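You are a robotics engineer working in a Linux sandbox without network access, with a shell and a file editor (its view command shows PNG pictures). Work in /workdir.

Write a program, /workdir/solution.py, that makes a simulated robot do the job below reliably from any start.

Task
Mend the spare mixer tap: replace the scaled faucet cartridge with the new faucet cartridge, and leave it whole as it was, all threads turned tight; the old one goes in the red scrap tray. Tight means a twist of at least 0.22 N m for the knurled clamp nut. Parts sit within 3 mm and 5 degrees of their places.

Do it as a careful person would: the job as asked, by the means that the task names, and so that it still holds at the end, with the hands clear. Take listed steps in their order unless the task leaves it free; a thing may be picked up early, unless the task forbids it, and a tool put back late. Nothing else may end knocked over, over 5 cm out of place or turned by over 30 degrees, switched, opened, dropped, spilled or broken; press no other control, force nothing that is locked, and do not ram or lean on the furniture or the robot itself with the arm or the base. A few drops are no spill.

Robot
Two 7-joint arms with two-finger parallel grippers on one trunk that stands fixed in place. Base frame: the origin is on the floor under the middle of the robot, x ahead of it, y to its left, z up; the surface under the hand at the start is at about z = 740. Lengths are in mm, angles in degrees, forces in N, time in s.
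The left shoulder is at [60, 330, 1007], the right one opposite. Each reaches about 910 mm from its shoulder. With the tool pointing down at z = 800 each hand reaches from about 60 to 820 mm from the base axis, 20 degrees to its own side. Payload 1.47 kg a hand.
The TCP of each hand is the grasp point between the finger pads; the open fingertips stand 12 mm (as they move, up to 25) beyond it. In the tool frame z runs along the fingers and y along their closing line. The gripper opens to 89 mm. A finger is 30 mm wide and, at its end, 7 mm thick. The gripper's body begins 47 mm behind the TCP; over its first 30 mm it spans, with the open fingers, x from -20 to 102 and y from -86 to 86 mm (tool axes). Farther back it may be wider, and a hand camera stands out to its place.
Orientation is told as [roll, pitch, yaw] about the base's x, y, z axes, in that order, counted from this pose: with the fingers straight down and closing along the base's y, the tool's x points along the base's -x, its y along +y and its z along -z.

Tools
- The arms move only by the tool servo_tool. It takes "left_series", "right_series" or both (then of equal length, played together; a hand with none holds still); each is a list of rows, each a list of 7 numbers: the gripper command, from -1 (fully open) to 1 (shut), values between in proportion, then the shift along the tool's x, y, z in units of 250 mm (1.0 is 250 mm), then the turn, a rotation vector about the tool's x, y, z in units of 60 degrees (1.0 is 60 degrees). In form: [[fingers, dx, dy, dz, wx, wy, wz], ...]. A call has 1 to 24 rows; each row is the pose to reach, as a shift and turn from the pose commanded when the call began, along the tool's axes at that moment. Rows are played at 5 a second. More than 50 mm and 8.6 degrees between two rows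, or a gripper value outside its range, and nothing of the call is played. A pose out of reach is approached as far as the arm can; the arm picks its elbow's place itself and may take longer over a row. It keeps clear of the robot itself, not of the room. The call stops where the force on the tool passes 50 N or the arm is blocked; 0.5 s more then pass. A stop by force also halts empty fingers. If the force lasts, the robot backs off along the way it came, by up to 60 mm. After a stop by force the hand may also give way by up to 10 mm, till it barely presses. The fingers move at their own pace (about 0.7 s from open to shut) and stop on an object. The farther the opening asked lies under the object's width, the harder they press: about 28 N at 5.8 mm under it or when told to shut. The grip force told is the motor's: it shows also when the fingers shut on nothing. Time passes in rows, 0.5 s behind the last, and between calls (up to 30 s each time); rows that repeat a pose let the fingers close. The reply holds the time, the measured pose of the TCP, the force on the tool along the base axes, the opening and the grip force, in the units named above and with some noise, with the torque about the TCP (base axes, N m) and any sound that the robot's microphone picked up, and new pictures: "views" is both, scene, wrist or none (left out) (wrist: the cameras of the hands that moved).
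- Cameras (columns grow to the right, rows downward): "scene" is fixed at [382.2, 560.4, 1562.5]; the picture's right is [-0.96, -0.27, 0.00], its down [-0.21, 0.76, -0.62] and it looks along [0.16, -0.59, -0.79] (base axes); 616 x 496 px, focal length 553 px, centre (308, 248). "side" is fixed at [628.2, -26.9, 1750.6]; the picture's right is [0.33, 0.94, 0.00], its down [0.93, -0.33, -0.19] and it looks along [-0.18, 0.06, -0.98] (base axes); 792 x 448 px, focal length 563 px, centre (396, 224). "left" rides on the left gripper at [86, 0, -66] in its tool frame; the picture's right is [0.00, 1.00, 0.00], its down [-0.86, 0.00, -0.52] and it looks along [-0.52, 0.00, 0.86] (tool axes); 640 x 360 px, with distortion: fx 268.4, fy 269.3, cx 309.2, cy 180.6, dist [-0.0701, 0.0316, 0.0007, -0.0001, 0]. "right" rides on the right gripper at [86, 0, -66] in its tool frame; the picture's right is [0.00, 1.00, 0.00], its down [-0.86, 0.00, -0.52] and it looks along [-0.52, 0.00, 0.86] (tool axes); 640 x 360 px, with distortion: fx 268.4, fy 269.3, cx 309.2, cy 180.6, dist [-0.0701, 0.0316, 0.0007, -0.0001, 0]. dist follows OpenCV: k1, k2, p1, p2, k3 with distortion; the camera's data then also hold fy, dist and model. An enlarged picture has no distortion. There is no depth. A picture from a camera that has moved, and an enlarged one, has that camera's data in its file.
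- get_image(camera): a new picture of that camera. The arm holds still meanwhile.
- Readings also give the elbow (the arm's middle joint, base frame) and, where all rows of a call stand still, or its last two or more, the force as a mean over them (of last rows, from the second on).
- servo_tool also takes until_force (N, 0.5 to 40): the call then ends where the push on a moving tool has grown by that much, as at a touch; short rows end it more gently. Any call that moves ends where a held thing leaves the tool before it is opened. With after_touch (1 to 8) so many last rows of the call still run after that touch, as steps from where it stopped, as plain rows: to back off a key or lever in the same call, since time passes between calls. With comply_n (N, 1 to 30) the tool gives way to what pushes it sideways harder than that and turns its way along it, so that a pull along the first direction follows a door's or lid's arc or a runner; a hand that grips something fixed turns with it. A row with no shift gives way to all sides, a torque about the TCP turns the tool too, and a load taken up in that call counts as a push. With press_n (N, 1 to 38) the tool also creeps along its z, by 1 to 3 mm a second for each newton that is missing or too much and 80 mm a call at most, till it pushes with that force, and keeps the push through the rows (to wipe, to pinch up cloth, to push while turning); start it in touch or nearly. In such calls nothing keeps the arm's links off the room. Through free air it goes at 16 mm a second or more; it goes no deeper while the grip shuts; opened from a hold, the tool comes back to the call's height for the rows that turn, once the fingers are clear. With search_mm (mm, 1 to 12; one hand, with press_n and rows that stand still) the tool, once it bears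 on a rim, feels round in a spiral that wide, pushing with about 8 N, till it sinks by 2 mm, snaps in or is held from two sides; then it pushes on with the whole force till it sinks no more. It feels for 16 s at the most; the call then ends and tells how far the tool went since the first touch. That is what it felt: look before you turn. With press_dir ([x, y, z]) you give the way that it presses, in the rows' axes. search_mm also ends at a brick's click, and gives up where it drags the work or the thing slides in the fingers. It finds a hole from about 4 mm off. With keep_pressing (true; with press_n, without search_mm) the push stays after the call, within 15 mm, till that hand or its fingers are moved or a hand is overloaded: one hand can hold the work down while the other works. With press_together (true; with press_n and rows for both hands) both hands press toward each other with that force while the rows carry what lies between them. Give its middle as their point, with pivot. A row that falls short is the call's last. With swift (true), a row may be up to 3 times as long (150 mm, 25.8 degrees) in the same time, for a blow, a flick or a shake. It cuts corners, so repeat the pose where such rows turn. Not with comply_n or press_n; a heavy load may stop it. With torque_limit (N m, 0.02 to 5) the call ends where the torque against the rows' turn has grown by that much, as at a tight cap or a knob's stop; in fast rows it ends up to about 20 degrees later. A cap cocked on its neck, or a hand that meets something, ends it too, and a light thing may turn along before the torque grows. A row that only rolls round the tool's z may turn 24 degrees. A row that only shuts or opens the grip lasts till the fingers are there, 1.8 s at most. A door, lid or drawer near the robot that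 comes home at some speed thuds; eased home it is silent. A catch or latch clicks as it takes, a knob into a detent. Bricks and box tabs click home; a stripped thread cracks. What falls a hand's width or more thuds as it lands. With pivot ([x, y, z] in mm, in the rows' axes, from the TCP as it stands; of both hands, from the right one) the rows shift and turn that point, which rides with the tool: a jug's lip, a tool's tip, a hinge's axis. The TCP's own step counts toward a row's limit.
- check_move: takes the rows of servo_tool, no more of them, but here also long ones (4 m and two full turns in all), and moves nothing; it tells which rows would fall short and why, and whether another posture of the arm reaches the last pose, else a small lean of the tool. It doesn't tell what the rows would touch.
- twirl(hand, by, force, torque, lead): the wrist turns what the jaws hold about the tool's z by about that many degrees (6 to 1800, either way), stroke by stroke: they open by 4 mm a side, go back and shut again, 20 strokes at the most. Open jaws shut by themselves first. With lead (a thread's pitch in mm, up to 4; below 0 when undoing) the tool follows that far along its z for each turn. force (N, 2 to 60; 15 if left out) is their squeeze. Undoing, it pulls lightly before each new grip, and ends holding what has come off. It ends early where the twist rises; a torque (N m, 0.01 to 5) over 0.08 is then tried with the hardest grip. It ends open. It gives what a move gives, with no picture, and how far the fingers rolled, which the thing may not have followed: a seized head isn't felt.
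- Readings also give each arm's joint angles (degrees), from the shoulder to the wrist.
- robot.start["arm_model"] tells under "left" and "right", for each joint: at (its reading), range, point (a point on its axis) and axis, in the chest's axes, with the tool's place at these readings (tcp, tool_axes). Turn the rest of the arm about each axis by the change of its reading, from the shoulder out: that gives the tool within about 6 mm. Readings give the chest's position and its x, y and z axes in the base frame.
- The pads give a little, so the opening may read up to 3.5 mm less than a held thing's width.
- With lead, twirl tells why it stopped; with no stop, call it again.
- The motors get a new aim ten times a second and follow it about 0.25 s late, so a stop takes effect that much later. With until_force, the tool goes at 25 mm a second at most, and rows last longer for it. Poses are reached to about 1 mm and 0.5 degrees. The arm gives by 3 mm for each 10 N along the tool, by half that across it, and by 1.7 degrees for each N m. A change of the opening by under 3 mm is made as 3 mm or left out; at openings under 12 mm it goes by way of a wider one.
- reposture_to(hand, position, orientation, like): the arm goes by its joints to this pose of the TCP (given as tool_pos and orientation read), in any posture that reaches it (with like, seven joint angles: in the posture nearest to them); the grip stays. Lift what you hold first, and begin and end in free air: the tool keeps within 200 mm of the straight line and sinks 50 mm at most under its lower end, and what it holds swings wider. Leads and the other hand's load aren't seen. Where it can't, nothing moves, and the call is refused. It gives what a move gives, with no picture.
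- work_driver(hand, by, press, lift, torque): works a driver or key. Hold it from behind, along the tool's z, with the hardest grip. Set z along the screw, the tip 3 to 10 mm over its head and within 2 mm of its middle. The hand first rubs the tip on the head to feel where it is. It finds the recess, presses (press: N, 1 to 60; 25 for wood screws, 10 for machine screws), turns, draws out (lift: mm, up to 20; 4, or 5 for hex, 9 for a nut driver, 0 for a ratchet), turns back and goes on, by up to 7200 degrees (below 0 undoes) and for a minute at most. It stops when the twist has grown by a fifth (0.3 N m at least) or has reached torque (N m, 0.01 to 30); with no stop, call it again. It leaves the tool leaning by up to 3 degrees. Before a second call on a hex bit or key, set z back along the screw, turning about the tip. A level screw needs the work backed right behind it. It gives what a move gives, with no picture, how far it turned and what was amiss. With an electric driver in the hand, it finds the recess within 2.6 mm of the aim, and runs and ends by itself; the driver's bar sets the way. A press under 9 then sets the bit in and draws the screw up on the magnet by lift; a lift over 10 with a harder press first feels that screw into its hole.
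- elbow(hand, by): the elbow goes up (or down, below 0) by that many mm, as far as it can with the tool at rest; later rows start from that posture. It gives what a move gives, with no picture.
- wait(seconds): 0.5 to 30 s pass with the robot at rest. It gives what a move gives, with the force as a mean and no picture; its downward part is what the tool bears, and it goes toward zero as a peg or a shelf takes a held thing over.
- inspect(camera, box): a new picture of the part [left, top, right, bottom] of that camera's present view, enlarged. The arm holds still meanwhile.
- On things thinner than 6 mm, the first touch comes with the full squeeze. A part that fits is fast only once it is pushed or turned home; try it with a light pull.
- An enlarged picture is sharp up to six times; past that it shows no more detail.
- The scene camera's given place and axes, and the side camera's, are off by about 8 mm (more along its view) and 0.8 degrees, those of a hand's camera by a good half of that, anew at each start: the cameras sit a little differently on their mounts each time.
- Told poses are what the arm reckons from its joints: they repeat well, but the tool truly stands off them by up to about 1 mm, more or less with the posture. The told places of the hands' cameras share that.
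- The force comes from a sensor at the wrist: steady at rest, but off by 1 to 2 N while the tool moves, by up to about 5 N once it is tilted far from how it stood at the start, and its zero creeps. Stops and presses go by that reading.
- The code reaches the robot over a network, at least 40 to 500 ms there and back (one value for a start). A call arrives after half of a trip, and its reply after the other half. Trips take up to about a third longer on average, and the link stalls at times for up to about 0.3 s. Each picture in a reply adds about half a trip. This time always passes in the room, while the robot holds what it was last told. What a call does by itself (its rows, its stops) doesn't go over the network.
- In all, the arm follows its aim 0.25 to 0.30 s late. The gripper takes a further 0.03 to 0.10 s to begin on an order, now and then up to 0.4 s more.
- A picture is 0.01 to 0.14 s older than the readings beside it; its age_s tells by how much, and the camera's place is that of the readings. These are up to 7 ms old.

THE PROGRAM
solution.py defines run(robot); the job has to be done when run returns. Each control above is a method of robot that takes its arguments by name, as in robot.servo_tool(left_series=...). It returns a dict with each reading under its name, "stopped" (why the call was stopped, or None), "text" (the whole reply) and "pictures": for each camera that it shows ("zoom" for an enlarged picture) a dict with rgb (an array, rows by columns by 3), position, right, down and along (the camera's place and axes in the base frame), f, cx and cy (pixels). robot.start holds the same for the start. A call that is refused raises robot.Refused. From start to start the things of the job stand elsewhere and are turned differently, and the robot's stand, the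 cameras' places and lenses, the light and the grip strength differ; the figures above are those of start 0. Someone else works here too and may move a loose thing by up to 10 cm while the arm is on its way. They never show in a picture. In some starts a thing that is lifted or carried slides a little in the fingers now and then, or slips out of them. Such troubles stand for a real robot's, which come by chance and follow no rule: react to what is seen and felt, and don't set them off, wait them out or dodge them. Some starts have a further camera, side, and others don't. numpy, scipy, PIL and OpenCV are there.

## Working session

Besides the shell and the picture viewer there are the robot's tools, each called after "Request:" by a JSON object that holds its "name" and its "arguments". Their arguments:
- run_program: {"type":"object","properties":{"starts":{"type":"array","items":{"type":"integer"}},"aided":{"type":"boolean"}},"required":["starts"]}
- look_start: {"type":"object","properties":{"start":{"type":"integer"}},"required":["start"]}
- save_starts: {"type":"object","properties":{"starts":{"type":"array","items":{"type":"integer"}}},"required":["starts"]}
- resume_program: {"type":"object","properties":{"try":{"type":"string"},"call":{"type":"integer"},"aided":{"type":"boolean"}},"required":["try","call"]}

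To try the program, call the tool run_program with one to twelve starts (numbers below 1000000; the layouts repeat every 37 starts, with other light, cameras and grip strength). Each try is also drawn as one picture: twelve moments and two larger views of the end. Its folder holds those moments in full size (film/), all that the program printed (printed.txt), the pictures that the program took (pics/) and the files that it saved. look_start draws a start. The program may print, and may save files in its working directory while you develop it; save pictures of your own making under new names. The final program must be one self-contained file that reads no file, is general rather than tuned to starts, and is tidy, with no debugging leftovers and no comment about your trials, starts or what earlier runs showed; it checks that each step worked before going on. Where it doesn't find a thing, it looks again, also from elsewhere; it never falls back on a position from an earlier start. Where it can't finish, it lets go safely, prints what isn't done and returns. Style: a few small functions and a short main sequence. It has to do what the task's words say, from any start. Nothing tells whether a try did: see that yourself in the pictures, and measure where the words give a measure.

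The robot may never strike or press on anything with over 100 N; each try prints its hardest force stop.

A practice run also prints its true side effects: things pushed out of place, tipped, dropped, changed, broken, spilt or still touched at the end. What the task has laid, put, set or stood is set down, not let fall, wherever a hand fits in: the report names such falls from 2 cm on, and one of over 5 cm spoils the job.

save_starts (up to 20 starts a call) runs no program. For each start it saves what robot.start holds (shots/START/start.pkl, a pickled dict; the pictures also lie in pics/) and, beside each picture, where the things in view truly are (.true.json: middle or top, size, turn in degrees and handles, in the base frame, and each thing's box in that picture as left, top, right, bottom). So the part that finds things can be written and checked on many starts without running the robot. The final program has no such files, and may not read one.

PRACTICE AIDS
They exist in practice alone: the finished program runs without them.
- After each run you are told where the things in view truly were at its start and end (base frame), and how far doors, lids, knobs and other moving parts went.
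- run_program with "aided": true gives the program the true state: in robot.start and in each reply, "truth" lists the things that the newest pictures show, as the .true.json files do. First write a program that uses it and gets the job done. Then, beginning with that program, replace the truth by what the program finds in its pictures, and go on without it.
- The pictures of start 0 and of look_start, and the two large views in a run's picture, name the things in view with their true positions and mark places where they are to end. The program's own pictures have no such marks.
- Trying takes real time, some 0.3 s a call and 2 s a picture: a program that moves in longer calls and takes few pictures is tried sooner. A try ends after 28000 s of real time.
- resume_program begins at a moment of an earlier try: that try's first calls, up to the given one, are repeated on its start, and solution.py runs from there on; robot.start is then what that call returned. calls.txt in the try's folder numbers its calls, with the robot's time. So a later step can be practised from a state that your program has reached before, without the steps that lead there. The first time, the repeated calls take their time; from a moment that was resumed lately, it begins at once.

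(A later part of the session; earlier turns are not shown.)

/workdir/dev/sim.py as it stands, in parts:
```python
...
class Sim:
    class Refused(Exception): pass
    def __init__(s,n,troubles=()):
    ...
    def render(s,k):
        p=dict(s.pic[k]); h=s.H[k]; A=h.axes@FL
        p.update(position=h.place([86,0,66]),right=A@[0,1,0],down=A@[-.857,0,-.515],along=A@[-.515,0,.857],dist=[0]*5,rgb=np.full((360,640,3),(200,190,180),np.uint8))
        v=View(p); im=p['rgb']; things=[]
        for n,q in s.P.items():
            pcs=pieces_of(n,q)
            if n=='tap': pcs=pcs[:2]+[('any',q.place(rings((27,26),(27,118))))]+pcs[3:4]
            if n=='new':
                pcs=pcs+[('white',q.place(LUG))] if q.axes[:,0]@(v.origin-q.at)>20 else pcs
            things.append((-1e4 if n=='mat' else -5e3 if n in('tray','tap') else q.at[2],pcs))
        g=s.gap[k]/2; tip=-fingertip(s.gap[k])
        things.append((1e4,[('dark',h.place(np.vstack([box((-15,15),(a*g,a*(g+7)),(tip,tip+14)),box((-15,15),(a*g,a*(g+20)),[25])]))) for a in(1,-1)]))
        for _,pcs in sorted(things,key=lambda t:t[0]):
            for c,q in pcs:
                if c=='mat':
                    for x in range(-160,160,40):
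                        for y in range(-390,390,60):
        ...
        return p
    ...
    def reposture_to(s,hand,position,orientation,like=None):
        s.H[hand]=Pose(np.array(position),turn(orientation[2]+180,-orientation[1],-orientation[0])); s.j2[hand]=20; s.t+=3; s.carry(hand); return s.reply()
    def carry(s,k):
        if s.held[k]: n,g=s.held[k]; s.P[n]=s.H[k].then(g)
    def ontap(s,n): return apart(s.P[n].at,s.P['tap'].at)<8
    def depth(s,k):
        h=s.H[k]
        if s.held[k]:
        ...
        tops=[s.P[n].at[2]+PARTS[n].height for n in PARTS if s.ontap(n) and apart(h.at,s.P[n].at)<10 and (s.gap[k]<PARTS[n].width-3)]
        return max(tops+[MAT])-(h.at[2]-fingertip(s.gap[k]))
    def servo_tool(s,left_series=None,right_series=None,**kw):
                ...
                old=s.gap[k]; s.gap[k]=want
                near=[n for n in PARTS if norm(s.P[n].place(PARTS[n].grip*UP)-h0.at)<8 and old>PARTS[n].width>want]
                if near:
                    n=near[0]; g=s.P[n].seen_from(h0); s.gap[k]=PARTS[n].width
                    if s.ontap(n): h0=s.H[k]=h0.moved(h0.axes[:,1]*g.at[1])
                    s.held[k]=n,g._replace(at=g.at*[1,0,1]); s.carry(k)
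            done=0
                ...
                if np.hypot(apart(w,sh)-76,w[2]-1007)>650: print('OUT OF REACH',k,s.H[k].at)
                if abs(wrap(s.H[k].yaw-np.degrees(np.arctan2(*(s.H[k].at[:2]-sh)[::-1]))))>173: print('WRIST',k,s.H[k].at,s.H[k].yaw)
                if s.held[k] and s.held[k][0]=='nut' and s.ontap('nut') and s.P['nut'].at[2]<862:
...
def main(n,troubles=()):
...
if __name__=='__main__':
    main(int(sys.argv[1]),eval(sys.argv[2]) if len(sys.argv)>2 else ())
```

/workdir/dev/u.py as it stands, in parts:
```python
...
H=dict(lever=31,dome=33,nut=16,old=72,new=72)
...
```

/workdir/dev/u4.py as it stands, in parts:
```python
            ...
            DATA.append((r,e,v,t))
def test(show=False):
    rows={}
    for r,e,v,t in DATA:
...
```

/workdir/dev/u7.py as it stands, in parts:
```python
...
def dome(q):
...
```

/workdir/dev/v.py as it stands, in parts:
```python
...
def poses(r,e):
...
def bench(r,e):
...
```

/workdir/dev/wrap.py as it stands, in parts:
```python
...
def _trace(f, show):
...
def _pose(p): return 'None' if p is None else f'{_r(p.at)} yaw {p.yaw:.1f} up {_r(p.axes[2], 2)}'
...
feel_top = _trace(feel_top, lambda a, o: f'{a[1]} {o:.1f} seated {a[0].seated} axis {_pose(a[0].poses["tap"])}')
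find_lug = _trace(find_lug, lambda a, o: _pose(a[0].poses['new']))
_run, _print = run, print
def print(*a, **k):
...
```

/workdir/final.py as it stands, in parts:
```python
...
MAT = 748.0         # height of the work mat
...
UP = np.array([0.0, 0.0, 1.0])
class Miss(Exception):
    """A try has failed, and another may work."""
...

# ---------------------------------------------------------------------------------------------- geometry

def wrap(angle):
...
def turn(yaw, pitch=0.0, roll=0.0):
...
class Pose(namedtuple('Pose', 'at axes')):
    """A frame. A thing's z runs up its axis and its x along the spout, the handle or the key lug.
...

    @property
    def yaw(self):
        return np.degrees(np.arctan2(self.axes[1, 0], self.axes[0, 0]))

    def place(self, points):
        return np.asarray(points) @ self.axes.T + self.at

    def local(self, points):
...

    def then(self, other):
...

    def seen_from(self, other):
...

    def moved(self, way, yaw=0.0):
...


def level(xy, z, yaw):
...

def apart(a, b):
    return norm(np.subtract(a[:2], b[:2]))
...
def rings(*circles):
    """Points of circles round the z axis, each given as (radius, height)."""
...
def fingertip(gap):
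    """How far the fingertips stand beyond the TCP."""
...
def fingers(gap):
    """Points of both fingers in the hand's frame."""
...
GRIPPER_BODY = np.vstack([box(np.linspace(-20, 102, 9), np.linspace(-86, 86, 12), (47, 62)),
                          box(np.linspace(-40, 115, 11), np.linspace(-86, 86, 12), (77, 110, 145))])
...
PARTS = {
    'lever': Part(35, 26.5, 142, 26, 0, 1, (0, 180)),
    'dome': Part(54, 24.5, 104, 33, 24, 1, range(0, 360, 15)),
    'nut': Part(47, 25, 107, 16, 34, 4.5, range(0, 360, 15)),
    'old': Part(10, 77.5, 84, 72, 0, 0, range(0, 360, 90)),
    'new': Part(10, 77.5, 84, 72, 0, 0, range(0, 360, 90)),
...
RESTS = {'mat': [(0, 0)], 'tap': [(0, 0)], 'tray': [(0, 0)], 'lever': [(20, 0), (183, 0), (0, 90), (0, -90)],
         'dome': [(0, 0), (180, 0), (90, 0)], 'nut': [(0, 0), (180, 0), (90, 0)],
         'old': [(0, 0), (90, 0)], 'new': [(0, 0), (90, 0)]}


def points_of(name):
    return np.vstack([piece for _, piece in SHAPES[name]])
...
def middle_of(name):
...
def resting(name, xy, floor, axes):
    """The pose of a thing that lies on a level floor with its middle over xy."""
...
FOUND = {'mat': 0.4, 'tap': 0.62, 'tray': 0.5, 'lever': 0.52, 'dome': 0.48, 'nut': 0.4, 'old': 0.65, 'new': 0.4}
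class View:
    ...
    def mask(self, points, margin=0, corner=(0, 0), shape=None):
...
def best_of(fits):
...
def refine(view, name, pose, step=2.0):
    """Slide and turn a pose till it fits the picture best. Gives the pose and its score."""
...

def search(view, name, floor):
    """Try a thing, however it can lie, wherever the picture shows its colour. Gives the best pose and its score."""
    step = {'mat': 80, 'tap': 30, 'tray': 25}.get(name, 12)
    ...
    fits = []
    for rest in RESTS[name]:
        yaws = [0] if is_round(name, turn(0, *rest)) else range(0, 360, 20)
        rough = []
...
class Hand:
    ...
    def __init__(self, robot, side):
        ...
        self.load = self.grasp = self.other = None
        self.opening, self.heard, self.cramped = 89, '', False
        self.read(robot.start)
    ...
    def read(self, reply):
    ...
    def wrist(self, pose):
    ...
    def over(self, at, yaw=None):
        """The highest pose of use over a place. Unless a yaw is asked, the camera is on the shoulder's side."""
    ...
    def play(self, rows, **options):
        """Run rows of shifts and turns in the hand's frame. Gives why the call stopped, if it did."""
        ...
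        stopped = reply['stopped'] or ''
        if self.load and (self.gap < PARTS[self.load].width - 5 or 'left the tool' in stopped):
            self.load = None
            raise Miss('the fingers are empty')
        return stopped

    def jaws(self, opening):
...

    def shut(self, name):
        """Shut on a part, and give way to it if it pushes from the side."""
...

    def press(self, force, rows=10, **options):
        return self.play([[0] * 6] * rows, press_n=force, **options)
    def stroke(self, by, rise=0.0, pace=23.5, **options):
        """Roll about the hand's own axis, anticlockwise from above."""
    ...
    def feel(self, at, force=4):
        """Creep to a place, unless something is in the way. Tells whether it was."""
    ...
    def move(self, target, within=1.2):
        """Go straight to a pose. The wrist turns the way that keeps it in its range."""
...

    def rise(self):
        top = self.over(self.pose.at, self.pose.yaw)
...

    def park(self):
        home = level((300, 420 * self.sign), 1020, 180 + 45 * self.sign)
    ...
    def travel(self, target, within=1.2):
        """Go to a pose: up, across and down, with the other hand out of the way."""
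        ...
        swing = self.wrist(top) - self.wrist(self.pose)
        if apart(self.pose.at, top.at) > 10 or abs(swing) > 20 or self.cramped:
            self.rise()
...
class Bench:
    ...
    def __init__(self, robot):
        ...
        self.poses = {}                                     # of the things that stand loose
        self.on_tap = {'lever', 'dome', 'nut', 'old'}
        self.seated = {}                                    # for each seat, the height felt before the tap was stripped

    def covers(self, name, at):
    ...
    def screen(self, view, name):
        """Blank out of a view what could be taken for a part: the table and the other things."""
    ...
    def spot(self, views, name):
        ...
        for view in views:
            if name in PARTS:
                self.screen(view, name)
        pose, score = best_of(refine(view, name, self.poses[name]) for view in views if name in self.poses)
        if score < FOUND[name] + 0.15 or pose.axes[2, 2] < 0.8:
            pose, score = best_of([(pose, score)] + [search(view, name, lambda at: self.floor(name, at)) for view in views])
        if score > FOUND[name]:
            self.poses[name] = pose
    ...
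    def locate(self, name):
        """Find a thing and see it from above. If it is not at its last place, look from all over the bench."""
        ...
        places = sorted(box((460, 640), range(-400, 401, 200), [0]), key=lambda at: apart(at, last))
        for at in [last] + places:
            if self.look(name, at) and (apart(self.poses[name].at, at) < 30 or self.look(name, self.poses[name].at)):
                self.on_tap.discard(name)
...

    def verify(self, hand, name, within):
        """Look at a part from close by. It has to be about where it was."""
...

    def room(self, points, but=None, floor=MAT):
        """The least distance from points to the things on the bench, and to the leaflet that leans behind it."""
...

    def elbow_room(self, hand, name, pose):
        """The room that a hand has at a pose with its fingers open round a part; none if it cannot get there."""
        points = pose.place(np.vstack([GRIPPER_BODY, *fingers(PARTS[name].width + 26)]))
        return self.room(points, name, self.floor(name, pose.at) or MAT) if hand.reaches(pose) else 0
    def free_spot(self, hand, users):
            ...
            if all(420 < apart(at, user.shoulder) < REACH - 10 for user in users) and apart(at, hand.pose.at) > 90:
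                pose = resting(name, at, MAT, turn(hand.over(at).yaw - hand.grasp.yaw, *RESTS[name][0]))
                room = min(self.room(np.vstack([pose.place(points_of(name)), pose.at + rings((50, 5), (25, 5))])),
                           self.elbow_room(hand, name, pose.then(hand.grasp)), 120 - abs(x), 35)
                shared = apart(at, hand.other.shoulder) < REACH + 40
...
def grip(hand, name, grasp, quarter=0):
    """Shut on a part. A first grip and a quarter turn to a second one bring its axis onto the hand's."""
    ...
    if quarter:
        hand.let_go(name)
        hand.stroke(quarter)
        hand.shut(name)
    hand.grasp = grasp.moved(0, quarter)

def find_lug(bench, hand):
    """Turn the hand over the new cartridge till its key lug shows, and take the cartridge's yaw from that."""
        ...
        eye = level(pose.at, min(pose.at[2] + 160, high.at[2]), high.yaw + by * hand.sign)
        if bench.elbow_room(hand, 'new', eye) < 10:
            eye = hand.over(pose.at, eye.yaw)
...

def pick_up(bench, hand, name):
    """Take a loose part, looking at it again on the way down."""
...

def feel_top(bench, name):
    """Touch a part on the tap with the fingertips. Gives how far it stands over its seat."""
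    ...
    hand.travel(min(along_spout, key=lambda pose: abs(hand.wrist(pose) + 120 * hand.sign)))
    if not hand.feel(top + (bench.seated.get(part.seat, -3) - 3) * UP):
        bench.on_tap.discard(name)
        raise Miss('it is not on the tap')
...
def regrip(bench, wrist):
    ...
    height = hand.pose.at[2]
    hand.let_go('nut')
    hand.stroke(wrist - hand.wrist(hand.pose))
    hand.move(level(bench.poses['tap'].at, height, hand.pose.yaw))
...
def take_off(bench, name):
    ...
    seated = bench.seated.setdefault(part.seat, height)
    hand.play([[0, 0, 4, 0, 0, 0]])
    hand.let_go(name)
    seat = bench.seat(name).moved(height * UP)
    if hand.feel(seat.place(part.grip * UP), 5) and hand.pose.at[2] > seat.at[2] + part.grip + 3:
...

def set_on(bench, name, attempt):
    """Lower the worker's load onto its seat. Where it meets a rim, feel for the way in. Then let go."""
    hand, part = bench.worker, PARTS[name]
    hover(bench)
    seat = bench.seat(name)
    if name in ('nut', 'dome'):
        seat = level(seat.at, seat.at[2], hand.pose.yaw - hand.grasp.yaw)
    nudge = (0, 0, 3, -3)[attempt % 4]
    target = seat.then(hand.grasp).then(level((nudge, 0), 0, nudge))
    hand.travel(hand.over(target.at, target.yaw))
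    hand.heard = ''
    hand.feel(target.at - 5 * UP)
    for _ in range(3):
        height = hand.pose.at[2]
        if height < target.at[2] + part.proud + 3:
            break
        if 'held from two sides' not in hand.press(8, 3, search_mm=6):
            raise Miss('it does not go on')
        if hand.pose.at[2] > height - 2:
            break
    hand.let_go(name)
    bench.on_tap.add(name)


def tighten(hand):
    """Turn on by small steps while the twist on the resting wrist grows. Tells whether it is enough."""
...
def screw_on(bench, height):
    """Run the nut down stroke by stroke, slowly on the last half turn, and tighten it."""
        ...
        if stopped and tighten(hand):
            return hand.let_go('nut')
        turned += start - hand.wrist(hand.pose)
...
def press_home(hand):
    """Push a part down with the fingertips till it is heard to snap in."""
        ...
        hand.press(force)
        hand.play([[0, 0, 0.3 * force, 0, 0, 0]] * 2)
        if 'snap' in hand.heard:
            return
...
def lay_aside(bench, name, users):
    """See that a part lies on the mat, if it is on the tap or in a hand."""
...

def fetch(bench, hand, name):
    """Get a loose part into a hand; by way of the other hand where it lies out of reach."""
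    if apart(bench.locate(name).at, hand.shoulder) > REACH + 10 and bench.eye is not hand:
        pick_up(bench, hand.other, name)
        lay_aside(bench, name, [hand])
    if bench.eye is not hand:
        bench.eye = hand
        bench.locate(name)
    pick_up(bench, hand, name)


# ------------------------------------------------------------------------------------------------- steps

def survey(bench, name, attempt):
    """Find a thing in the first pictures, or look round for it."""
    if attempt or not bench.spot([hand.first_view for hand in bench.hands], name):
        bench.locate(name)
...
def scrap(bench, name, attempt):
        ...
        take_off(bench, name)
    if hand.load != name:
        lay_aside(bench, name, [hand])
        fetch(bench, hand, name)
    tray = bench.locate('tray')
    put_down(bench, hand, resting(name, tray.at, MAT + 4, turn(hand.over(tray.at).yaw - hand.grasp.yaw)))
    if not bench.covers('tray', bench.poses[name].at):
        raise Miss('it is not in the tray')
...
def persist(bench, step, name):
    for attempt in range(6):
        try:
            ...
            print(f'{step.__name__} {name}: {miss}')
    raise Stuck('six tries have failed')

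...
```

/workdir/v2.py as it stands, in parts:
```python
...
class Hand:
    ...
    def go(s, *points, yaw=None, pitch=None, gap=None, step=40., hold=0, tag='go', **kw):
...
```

```bash
cd /workdir && cp final.py dev/final_ctx4.py && python - <<'EOF'
s=open('final.py').read()
def rep(a,b,n=1):
    global s
    assert s.count(a)>=1,a
    assert n!=1 or s.count(a)==1,('many',a)
    s=s.replace(a,b)
def between(a,b,new):
    global s
    i=s.index(a); j=s.index(b,i); s=s[:i]+new+s[j:]

rep('''    def place(self, points):
        return np.asarray''','''    @property
    def upright(self):
        """The cosine of its tilt: 1 the right way up, 0 on its side, -1 upside down."""
        return self.axes[2, 2]

    def place(self, points):
        return np.asarray''')
rep('''def apart(a, b):''','''def axes_of(x, z):
    y = np.cross(z, x) / norm(np.cross(z, x))
    return np.column_stack([np.cross(y, z), y, z])


def apart(a, b):''')
rep('''         'old': [(0, 0), (90, 0)], 'new': [(0, 0), (90, 0)]}
''','''         'old': [(0, 0), (90, 0)], 'new': [(0, 0), (90, 0)]}
# Where to take a part that lies any other way, so that the other hand can take it by its top.
HOLDS = {'lever': (65, 0, 24.5), 'dome': (0, 0, 12), 'nut': (0, 0, 8), 'old': (0, 0, 16), 'new': (0, 0, 16)}
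''')
rep('''def search(view, name, floor):
    """Try a thing, however it can lie, wherever''','''def search(view, name, floor, rests):
    """Try a thing, in some ways to lie, wherever''')
rep("    for rest in RESTS[name]:\n        yaws","    for rest in rests:\n        yaws")

# ---- Hand
rep("self.opening, self.heard, self.cramped = 89, '', False","self.opening, self.width, self.heard, self.cramped = 89, 0, '', False")
rep('''        if self.load and (self.gap < PARTS[self.load].width - 5 or 'left the tool' in stopped):
            self.load = None
            raise Miss('the fingers are empty')
        return stopped
''','''        if self.load and (self.gap < self.width - 4 or 'left the tool' in stopped):
            self.load = None
            raise Miss('the fingers are empty')
        return '' if 'left the tool' in stopped else stopped
''')
between("    def shut(self, name):","    def press(self",'''    def open_for(self, width):
        self.width = width
        self.jaws(width + 26)

    def shut(self, name):
        """Shut on a part, and give way to it if it pushes from the side."""
        free = self.force
        self.jaws(0)
        if abs(self.gap - self.width) > 4.5:
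            self.let_go()
            raise Miss('the grip is not right')
        self.load = name
        for _ in range(2):
            push = (self.force - free) @ self.pose.axes[:, 1]
            if abs(push) > 2:
                self.play([[0, 0.25 * push, 0, 0, 0, 0]] * 2)

    def let_go(self):
        self.load = None
        self.open_for(self.width)

    def back_off(self, by):
        self.play([[0, 0, by * share, 0, 0, 0] for share in (0.5, 1)])

    def laying(self, at, floor):
        """The pose in which the load is set down at a place."""
        tipped = turn(0, *RESTS[self.load][0]) if self.grasp.upright > 0.8 else np.eye(3)
        return resting(self.load, at, floor, self.over(at).axes @ self.grasp.axes.T @ tipped)

''')
between("    def rise(self):","    def park(self):",'''    def swing_to(self, target, like):
        """Go to a pose in free air by the joints, into the posture nearest to the one given."""
        yaw, pitch, roll = Rotation.from_matrix(target.axes).as_euler('ZYX', degrees=True).tolist()
        try:
            self.read(self.robot.reposture_to(hand=self.side, position=target.at.tolist(), like=[float(a) for a in like],
                                              orientation=[-roll, -pitch, wrap(yaw - 180)]))
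        except self.robot.Refused as refusal:
            raise Miss(f'the arm cannot get there: {refusal}')

    def unfold(self, toward):
        """Bring the arm, high over the bench, into the posture with the upper arm leaning forward."""
        bearing = -self.sign * np.clip(-self.sign * self.bearing(toward), -10, 45)
        high = level(self.shoulder + 560 * turn(bearing)[:2, 0], 1050, bearing - 150 * self.sign)
        self.cramped = False
        self.swing_to(high, [-self.sign * bearing, 20, 0, 80, 0, 80, -150])

    def rise(self):
        """Get clear of the bench, with the fingers pointing down."""
        top = self.over(self.pose.at, self.pose.yaw)
        if self.pose.upright < 0.5:
            self.back_off(90)
            self.unfold(self.shoulder + [500, 0])
        elif self.pose.at[2] < top.at[2] - 6:
            self.move(top, 6)

''')
rep('''        if apart(self.pose.at, top.at) > 10 or abs(swing) > 20 or self.cramped:''','''        if apart(self.pose.at, top.at) > 10 or abs(swing) > 20 or self.cramped or self.pose.upright < 0.5:''')

# ---- Bench
rep('''        self.on_tap = {'lever', 'dome', 'nut', 'old'}
''','''        self.on_tap = {'lever', 'dome', 'nut', 'old'}
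        self.fallen = set()                                 # the parts that were lost, and may lie any way up
''')
rep('''        if score < FOUND[name] + 0.15 or pose.axes[2, 2] < 0.8:
            pose, score = best_of([(pose, score)] + [search(view, name, lambda at: self.floor(name, at)) for view in views])
''','''        if score < FOUND[name] + 0.1 or name in self.fallen:
            rests = RESTS[name] if name in self.fallen else RESTS[name][:1]
            pose, score = best_of([(pose, score)] + [search(view, name, lambda at: self.floor(name, at), rests) for view in views])
''')
rep('''        for at in [last] + places:
''','''        if name in PARTS and name not in self.poses:
            self.fallen.add(name)
        for at in [last] + places:
''')
rep('''        if name in PARTS:
            self.poses.pop(name, None)
            self.on_tap.add(name)
''','''        if name in PARTS and not self.poses.pop(name, None):
            self.on_tap.add(name)
''')
between("    def verify(self","    def room(self",'''    def verify(self, view, name, within):
        """Find a part in a view from close by. It has to be about where it was."""
        self.screen(view, name)
        pose, score = refine(view, name, self.poses[name])
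        if score < 0.25 or apart(pose.at, self.poses[name].at) > within:
            raise Miss('it is not where it was')
        self.poses[name] = pose
        return pose

''')
rep('''    def elbow_room(self, hand, name, pose):
        """The room that a hand has at a pose with its fingers open round a part; none if it cannot get there."""
        points = pose.place(np.vstack([GRIPPER_BODY, *fingers(PARTS[name].width + 26)]))''','''    def elbow_room(self, hand, name, pose, width):
        """The room that a hand has at a pose with its fingers open round a part; none if it cannot get there."""
        points = pose.place(np.vstack([GRIPPER_BODY, *fingers(width + 26)]))''')
rep("pose = resting(name, at, MAT, turn(hand.over(at).yaw - hand.grasp.yaw, *RESTS[name][0]))","pose = hand.laying(at, MAT)")
rep("self.elbow_room(hand, name, pose.then(hand.grasp)), 120","self.elbow_room(hand, name, pose.then(hand.grasp), hand.width), 120")

# ---- handling
rep('''        hand.let_go(name)
        hand.stroke(quarter)''','''        hand.let_go()
        hand.stroke(quarter)''')
rep("    hand.grasp = grasp.moved(0, quarter)","    hand.grasp = grasp.then(level((0, 0), 0, quarter))")
rep("bench.elbow_room(hand, 'new', eye) < 10","bench.elbow_room(hand, 'new', eye, 10) < 10")
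between("def pick_up(bench","def feel_top(",'''def grasps(name, pose):
    """The poses of a hand on a part as it lies, and the width between the jaws."""
    part = PARTS[name]
    if pose.upright > 0.8:
        return [level((0, 0), part.grip, by) for by in part.turns], part.width
    width = {'lever': 19 if pose.upright < -0.8 else 7, 'old': 35, 'new': 35}.get(name, part.width)
    hold, floor = pose.place(HOLDS[name]), pose.place(points_of(name))[:, 2].min()
    x, y, _ = pose.axes[:, 0 if name == 'lever' or pose.upright < -0.8 else 2]
    yaws = np.degrees(np.arctan2(y, x)) + np.array(part.turns if pose.upright < -0.8 else (0, 180))
    return [level(hold, max(hold[2] - 7, floor + 1.5) + fingertip(width), yaw).seen_from(pose) for yaw in yaws], width


def hinders(name, grasp):
    """Whether the camera of a hand that holds a part the wrong way would be in the other hand's way."""
    return grasp.upright < 0.8 and (grasp.axes[0, 0] < 0 if name == 'lever' else grasp.axes[2, 0] > 0.8)


def turned_over(bench, hand, view, name):
    """Tell whether a part that lies flat is the other way up than it looked, and put its pose right.
    The lever has two coloured dots on top, and fingertips sink into an upturned nut or dome."""
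    pose, part, start = bench.poses[name], PARTS[name], hand.pose
    if name in ('old', 'new') or abs(pose.upright) < 0.8:
        return False
    middle = pose.place(middle_of(name))
    floor = bench.floor(name, middle) or MAT
    if name == 'lever':
        right_way = np.ptp(view.warmth[view.mask(pose.place(rings((8, part.height * (pose.upright > 0)))))]) > 0.5
    else:
        hand.jaws(0)
        right_way = hand.feel([*middle[:2], floor + part.height + fingertip(0) - 8])
        hand.move(start, 3)
    if right_way == (pose.upright > 0):
        return False
    bench.poses[name] = resting(name, middle, floor, turn(pose.yaw + 180, *RESTS[name][not right_way]))
    return True


def pick_up(bench, hand, name, sure=False):
    """Take a loose part, looking at it again on the way down."""
    if name == 'new' and bench.poses[name].upright > 0.8:
        find_lug(bench, hand)
    pose = bench.poses[name]
    choices, width = grasps(name, pose)

    def room(grasp, by=0):
        return bench.elbow_room(hand, name, pose.then(grasp).moved(0, by), width)

    def swing(grasp, by=0):
        return hand.wrist(pose.then(grasp).moved(0, by)) - hand.wrist(hand.pose)
    grasp = max(choices, key=lambda grasp: min(room(grasp), 20) - 0.02 * abs(swing(grasp)) - 12 * hinders(name, grasp))
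    if room(grasp) < 4:
        raise Miss('there is no room for the hand')
    quarters = [q for q in (90, -90) if len(choices) > 2 and abs(swing(grasp, q) - swing(grasp)) < 100
                and min(room(grasp, q / 2), room(grasp, q)) > 8]
    hand.open_for(width)
    hand.travel(pose.then(grasp).moved(45 * UP), 3)
    view = hand.view()
    target = bench.verify(view, name, 15).then(grasp)
    if name in bench.fallen and not sure and turned_over(bench, hand, view, name):
        return pick_up(bench, hand, name, True)
    hand.open_for(width)
    hand.move(target.moved(45 * UP), 2)
    if hand.feel(target.at, 5) and hand.pose.at[2] > target.at[2] + 3:
        raise Miss('the fingers met something')
    hand.move(bench.verify(hand.view(), name, 6).then(grasp))
    grip(hand, name, grasp, *quarters[:1])
    del bench.poses[name]


def put_down(bench, hand, pose):
    """Set a hand's load down by feel."""
    name, target, bench.eye = hand.load, pose.then(hand.grasp), hand
    hand.travel(target.moved(min(70, hand.over(target.at).at[2] - target.at[2]) * UP), 3)
    if not hand.feel(target.at - 15 * UP) or hand.pose.at[2] > target.at[2] + 24:
        raise Miss('the place is not as it looked')
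    hand.let_go()
    bench.poses[name] = pose
    bench.locate(name)


def hand_over(bench, giver):
    """Turn a part that is held the wrong way so that its top faces the other hand, which takes it from there."""
    name, taker, held = giver.load, giver.other, giver.grasp
    ahead, side, top = turn(0, 5).T * [[1], [taker.sign], [1]]
    axes = axes_of(top, side) @ axes_of(held.axes[:, 0 if held.upright < -0.8 else 2], UP).T
    pose = Pose(np.array([bench.poses['mat'].at[0] - 40, 0, 1090]), axes)
    target = Pose(pose.place(PARTS[name].grip * UP), axes_of(-axes[:, 0] if name == 'lever' else ahead, side))
    sideways = [0, 10, 10, 118, 92, 80, -40]
    giver.rise()
    giver.unfold(pose.at)
    giver.swing_to(pose.then(held), sideways if held.upright < -0.8 else giver.joints[:6] + [-40])
    taker.open_for(PARTS[name].width)
    taker.swing_to(target.moved(110 * side), sideways)
    if taker.feel(target.at, 5) and norm(taker.pose.at - target.at) > 16:
        raise Miss('the other hand met something')
    taker.shut(name)
    taker.grasp = target.seen_from(pose)
    giver.let_go()
    giver.back_off(60)


def hover(bench):
    """Bring the worker over the tap. Where the fingers felt its axis is kept, unless the picture shows it moved."""
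    felt = bench.poses['tap'].at
    if apart(bench.locate('tap').at, felt) < 5:
        bench.poses['tap'] = bench.poses['tap']._replace(at=felt)


''')
rep('''    if not hand.feel(top + (bench.seated.get(part.seat, -3) - 3) * UP):
''','''    seated = top + bench.seated.get(part.seat, -1) * UP
    hand.feel(seated - 7 * UP)
    if hand.pose.at[2] < seated[2] - 2.2:
''')
rep("    hand.let_go('nut')\n    hand.stroke(wrist","    hand.let_go()\n    hand.stroke(wrist")
rep("    hand.let_go('nut')\n    raise Miss('it does not come undone')","    hand.let_go()\n    raise Miss('it does not come undone')")
rep('''    hand.play([[0, 0, 4, 0, 0, 0]])
    hand.let_go(name)
''','''    hand.back_off(4)
    hand.open_for(part.width)
''')
rep("        hand.let_go(name)\n        raise Miss('it does not come off')","        hand.let_go()\n        raise Miss('it does not come off')")
between("def set_on(","def tighten(",'''def set_on(bench, name, attempt):
    """Lower the worker's load onto its seat. Where it meets a rim, feel for the way in. Then let go."""
    hand, part, seat = bench.worker, PARTS[name], bench.seat(name)
    if name in ('nut', 'dome'):
        seat = level(seat.at, seat.at[2], hand.over(seat.at).yaw - hand.grasp.yaw)
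    nudge = (0, 0, 0, 0, 3, -3)[attempt % 6]
    target = seat.then(hand.grasp).then(level((nudge, 0), 0, nudge))
    hand.travel(hand.over(target.at, target.yaw))
    hand.heard = ''
    if not hand.feel(target.at - 10 * UP):
        raise Miss('the tap is not there')
    for feeling in ({}, {'search_mm': 6}, {'search_mm': 6}):
        height = hand.pose.at[2]
        if height > target.at[2] + part.proud + 3:
            hand.press(8, 5, **feeling)
        if feeling and hand.pose.at[2] > height - 3:
            break
    if hand.pose.at[2] > target.at[2] + 40:
        raise Miss('it does not go on')
    hand.let_go()
    bench.on_tap.add(name)


''')
rep('''    hand.play([[0, 0, 4, 0, 0, 0]])
    hand.let_go('nut')
''','''    hand.back_off(4)
    hand.open_for(PARTS['nut'].width)
''')
rep("return hand.let_go('nut')","return hand.let_go()")
rep("    hand.let_go('nut')\n    raise Miss('it does not get tight')","    hand.let_go()\n    raise Miss('it does not get tight')")
rep("        hand.play([[0, 0, 0.3 * force, 0, 0, 0]] * 2)\n","        hand.back_off(force)\n")
between("def fetch(","# -------",'''def fetch(bench, hand, name):
    """Get a loose part into a hand, the right way up. The other hand helps where it lies out of reach or the wrong way."""
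    for _ in range(5):
        bench.eye = hand
        bench.locate(name)
        finder = bench.eye
        pick_up(bench, finder, name)
        if finder.grasp.upright < 0.8 and not hinders(name, finder.grasp):
            hand_over(bench, finder)
        elif finder.grasp.upright > 0.8 and finder is hand:
            return
        lay_aside(bench, name, [hand])
    raise Miss('cannot get hold of it')


''')
rep('''    if hand.load != name:
        lay_aside(bench, name, [hand])
        fetch(bench, hand, name)
    tray = bench.locate('tray')
    put_down(bench, hand, resting(name, tray.at, MAT + 4, turn(hand.over(tray.at).yaw - hand.grasp.yaw)))
''','''    if hand.load != name or hand.grasp.upright < 0.8:
        lay_aside(bench, name, [hand])
        if attempt and bench.covers('tray', bench.locate(name).place(middle_of(name))):
            return
        fetch(bench, hand, name)
    bench.eye = hand
    put_down(bench, hand, hand.laying(bench.locate('tray').at, MAT + 4))
''')
rep('''    lay_aside(bench, name, [hand])
    fetch(bench, hand, name)
    set_on(bench, name, attempt)
    height = feel_top(bench, name)
    if name != 'new' and height < seated + part.proud + 4:
        screw_on(bench, height) if name == 'nut' else press_home(hand)
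        height''','''    if name not in bench.on_tap or attempt % 2 == 0:
        lay_aside(bench, name, [hand])
        if attempt and name in bench.poses:
            hover(bench)
        fetch(bench, hand, name)
        set_on(bench, name, attempt)
    height = feel_top(bench, name)
    if name != 'new' and height < seated + part.proud + 4:
        if name == 'nut':
            screw_on(bench, height)
        else:
            press_home(hand)
        height''')
rep("for attempt in range(6):","for attempt in range(8):")
rep("six tries","eight tries")
open('final.py','w').write(s)
EOF
grep -n "let_go('\|let_go(name\|axes\[2, 2\]" final.py; cd dev; python sim.py 0 | tail -3; python sim.py 6 | tail -2
```

```text
52:        return self.axes[2, 2]
262:    return name in ('nut', 'dome', 'new') and abs(axes[2, 2]) > 0.9
446s cpu 9 fit lever [ -1.  -0. 142.] right
The tap is mended.
0 t 451 cpu 9 calls 212 pics 36 turned 1095 [('new', [0.0, -0.0, 0.0], -3), ('lever', [-0.8, -0.0, 0.0], 0)] old [ 0. -0.  4.]
The tap is mended.
6 t 464 cpu 9 calls 216 pics 36 turned 1095 [('new', [0.0, -0.0, 0.0], 1), ('lever', [-0.1, 0.0, 0.0], 0)] old [-0. -0.  4.]
```

```bash
cd /workdir && cat > dev/ed.py <<'EOF'
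class Ed:
    def __init__(s,f='/workdir/final.py'): s.f=f; s.s=open(f).read()
    def rep(s,a,b):
        assert s.s.count(a)==1,(s.s.count(a),a); s.s=s.s.replace(a,b)
    def between(s,a,b,new):
        i=s.s.index(a); j=s.s.index(b,i); s.s=s.s[:i]+new+s.s[j:]
    def __enter__(s): return s
    def __exit__(s,t,*a):
        if t is None: open(s.f,'w').write(s.s)
EOF
cd dev; python - <<'EOF'
from ed import Ed
with Ed() as e:
    e.between("    for feeling in ({}, ","    hand.let_go()\n    bench.on_tap.add",'''    home, caught = target.at[2] + part.proud + 3, name in ('nut', 'dome')
    if hand.pose.at[2] > home:
        hand.press(8, 5)
    for _ in range(2):
        height = hand.pose.at[2]
        if height > home:
            caught |= 'held from two sides' in hand.press(8, 3, search_mm=6)
        if hand.pose.at[2] > height - 3:
            break
    if hand.pose.at[2] > home + 20 * caught:
        raise Miss('it does not go on')
''')
    e.rep('''        if name in PARTS and not self.poses.pop(name, None):
            self.on_tap.add(name)
''','''        if name in PARTS:
            self.poses.pop(name, None)
            self.on_tap |= self.fallen & {name}
''')
with Ed('/workdir/dev/sim.py') as e:
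    e.between("                near=[n for n in PARTS","                    if s.ontap(n): h0",'''                def W(n):
                    g=h0.seen_from(s.P[n])
                    if g.upright>.8: return PARTS[n].width if norm(g.at-PARTS[n].grip*UP)<9 else -1
                    if norm((s.P[n].place(HOLDS[n])-h0.at)@h0.axes[:,:2])<6 and norm(s.P[n].place(HOLDS[n])-h0.at)<30: return {'lever':19 if g.upright<-.8 else 7,'old':35,'new':35}.get(n,PARTS[n].width)
                    return -1
                near=[n for n in PARTS if old>W(n)>want]
                if near:
                    n=near[0]; g=s.P[n].seen_from(h0); s.gap[k]=W(n)
''')
    e.rep("s.held[k]=n,g._replace(at=g.at*[1,0,1]); s.carry(k)","s.held[k]=n,g._replace(at=g.at*[1,s.P[n].upright<.8 or h0.upright<.8,1]); s.carry(k)")
    e.rep("    def ontap(s,n): return apart(s.P[n].at,s.P['tap'].at)<8","    def ontap(s,n): return apart(s.P[n].at,s.P['tap'].at)<8 and s.P[n].at[2]<990")
    e.rep("        return max(tops+[MAT])-","        tops+=[s.P[n].at[2]+PARTS[n].height for n in('nut','dome') if s.gap[k]<5 and s.P[n].upright>.8 and apart(h.at,s.P[n].at)<10]\n        return max(tops+[MAT])-")
    e.rep("            things.append((-1e4","            if n=='lever' and q.upright>.8: pcs=pcs+[('blue',q.place(rings((2,26))))]\n            things.append((-1e4")
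    e.rep("if abs(wrap(s.H[k].yaw-np","if s.H[k].upright>.5 and abs(wrap(s.H[k].yaw-np")
    e.rep("s.j2[hand]=20; s.t+=3;","s.j2[hand]=20; s.t+=3; s.show and print('  swing',hand,np.round(position),np.round(orientation),__import__('ik').ik(hand,s.H[hand],np.array(like),(.03,)*7)[:2]);")
    e.rep("    class Refused","    show=False\n    class Refused")
    e.rep("    main(int(sys.argv[1])","    Sim.show=len(sys.argv)>3; main(int(sys.argv[1])")
with Ed('/workdir/dev/wrap.py') as e:
    e.rep("find_lug = _trace","turned_over = _trace(turned_over, lambda a, o: f'{a[3]} {o} {_pose(a[0].poses[a[3]])}')\nfind_lug = _trace")
EOF
for t in "('slip','lever',350,1)" "('slip','lever',350,2)" "('slip','nut',250,1)" "('slip','nut',250,2)" "('slip','dome',330,1)" "('slip','dome',330,2)" "('slip','new',200,1)" "('slip','old',150,1)"; do (python sim.py 7 "[$t]" v 2>&1 | grep -v "^[0-9]*s cpu" | sed -n '/SLIP/,$p' | grep -v "105[0-9]\.\] " | cut -c1-170 > "../tmp/o_$(echo $t | tr -d "(),'").txt") & done; wait; tail -n 20 ../tmp/o_slip*.txt
```

```text
==> ../tmp/o_slipdome3301.txt <==
SLIP ('slip', 'dome', 330, 1)
fit dome: the fingers are empty
  swing right [ 508.   -3. 1090.] [ -90.   85. -180.] (array([   1.,    6.,   11.,  123.,   97.,   80., -125.]), np.float64(0.0))
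  swing left [ 508.  135. 1090.] [  90.   -5. -180.] (array([ -9.,   5.,   2., 124.,  85.,  96., -34.]), np.float64(0.0))
The tap is mended.
7 t 551 cpu 53 calls 254 pics 42 turned 1095 [('new', [-0.0, -0.0, 0.0], 1), ('lever', [-0.1, -0.0, 0.0], 0)] old [1. 0. 4.]

==> ../tmp/o_slipdome3302.txt <==
SLIP ('slip', 'dome', 330, 2)
fit dome: the fingers are empty
  swing right [ 510.   12. 1105.] [ 5. -0. 90.] (array([ 40.,  25.,  -6.,  60.,   6.,  99., 125.]), np.float64(0.0))
  swing left [ 508.  135. 1090.] [  90.   -5. -180.] (array([ -9.,   5.,   2., 124.,  85.,  96., -34.]), np.float64(0.0))
OUT OF REACH right [ 514.89180298   12.         1164.96365103]
The tap is mended.
7 t 549 cpu 54 calls 249 pics 42 turned 1095 [('new', [-0.0, -0.0, 0.0], 1), ('lever', [-0.1, -0.0, 0.0], 0)] old [1. 0. 4.]

==> ../tmp/o_sliplever3501.txt <==
SLIP ('slip', 'lever', 350, 1)
fit lever: the fingers are empty
  swing right [ 514.    4. 1156.] [ -59.   84. -149.] (array([   2.,    1.,   11.,  117.,   93.,   77., -113.]), np.float64(0.0))
  swing left [ 508.  137. 1090.] [-90. -85.  -0.] (array([ -9.,   5.,   1., 124.,  85.,  96.,  56.]), np.float64(0.0))
The tap is mended.
7 t 593 cpu 74 calls 266 pics 51 turned 1095 [('new', [-0.0, -0.0, 0.0], 1), ('lever', [-0.1, 0.0, 0.0], 0)] old [1. 0. 4.]

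==> ../tmp/o_sliplever3502.txt <==
SLIP ('slip', 'lever', 350, 2)
fit lever: the fingers are empty
  swing right [ 445.   24. 1113.] [-0.  5.  0.] (array([  18.,   16.,   29.,   74.,   -4.,   95., -134.]), np.float64(0.0))
  swing left [ 508.  137. 1090.] [  90.   -5. -180.] (array([ -9.,   5.,   2., 124.,  85.,  96., -34.]), np.float64(0.0))
The tap is mended.
7 t 533 cpu 62 calls 241 pics 42 turned 1095 [('new', [-0.0, -0.0, 0.0], 1), ('lever', [-0.1, -0.0, 0.0], 0)] old [1. 0. 4.]

==> ../tmp/o_slipnew2001.txt <==
SLIP ('slip', 'new', 200, 1)
fit new: the fingers are empty
  swing right [ 510.   16. 1108.] [ 5. -0. 90.] (array([ 41.,  26.,  -7.,  58.,   6., 100., 125.]), np.float64(0.0))
  swing left [ 508.  188. 1090.] [  90.   -5. -180.] (array([-14.,   7.,  -2., 122.,  81., 102., -35.]), np.float64(0.0))
OUT OF REACH right [ 515.11405012   16.         1167.50394751]
OUT OF REACH right [ 514.48048525   14.7157867  1167.06949462]
The tap is mended.
7 t 560 cpu 51 calls 254 pics 47 turned 1095 [('new', [0.0, 0.0, 0.0], 2), ('lever', [-0.1, 0.0, 0.0], 0)] old [1. 0. 4.]

==> ../tmp/o_slipnut2501.txt <==
SLIP ('slip', 'nut', 250, 1)
fit nut: the fingers are empty
  swing right [ 508.   -9. 1090.] [ -90.   85. -180.] (array([   1.,    6.,   10.,  123.,   96.,   81., -125.]), np.float64(0.0))
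  swing left [ 508.  135. 1090.] [  90.   -5. -180.] (array([ -9.,   5.,   2., 124.,  85.,  96., -34.]), np.float64(0.0))
The tap is mended.
7 t 549 cpu 58 calls 251 pics 42 turned 1095 [('new', [-0.0, -0.0, 0.0], 1), ('lever', [-0.1, -0.0, 0.0], 0)] old [1. 0. 4.]

==> ../tmp/o_slipnut2502.txt <==
SLIP ('slip', 'nut', 250, 2)
fit nut: the fingers are empty
  swing right [ 510.    8. 1106.] [ 5.  0. 90.] (array([ 40.,  25.,  -6.,  61.,   5.,  99., 125.]), np.float64(0.0))
  swing left [ 508.  135. 1090.] [  90.   -5. -180.] (array([ -9.,   5.,   2., 124.,  85.,  96., -34.]), np.float64(0.0))
The tap is mended.
7 t 572 cpu 59 calls 258 pics 46 turned 1095 [('new', [-0.0, -0.0, 0.0], 1), ('lever', [-0.1, 0.0, 0.0], 0)] old [1. 0. 4.]

==> ../tmp/o_slipold1501.txt <==
SLIP ('slip', 'old', 150, 1)
scrap old: the fingers are empty
scrap old: cannot see the old
scrap old: it is not on the tap
scrap old: cannot see the old
scrap old: it is not on the tap
scrap old: cannot see the old
scrap old: it is not on the tap
scrap old: cannot see the old
Stopped: eight tries have failed. Not done: scrap old, fit new, fit nut, fit dome, fit lever
7 t 369 cpu 64 calls 147 pics 55 turned 0 [('new', [-111.0, -209.0, -84.0], 54), ('lever', [17.3, -343.9, -136.0], -42)] old [  16. -262.   18.]
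```

```bash
cd /workdir && ls && wc -l final.py solution.py && nproc
```

```text
dev
exp.py
final.py
lib.py
mock.py
montage.py
pics
pl.py
runs
shots
solution.py
start0
tmp
v1.py
v2.py
viz.py
 1004 final.py
  965 solution.py
 1969 total
2
```

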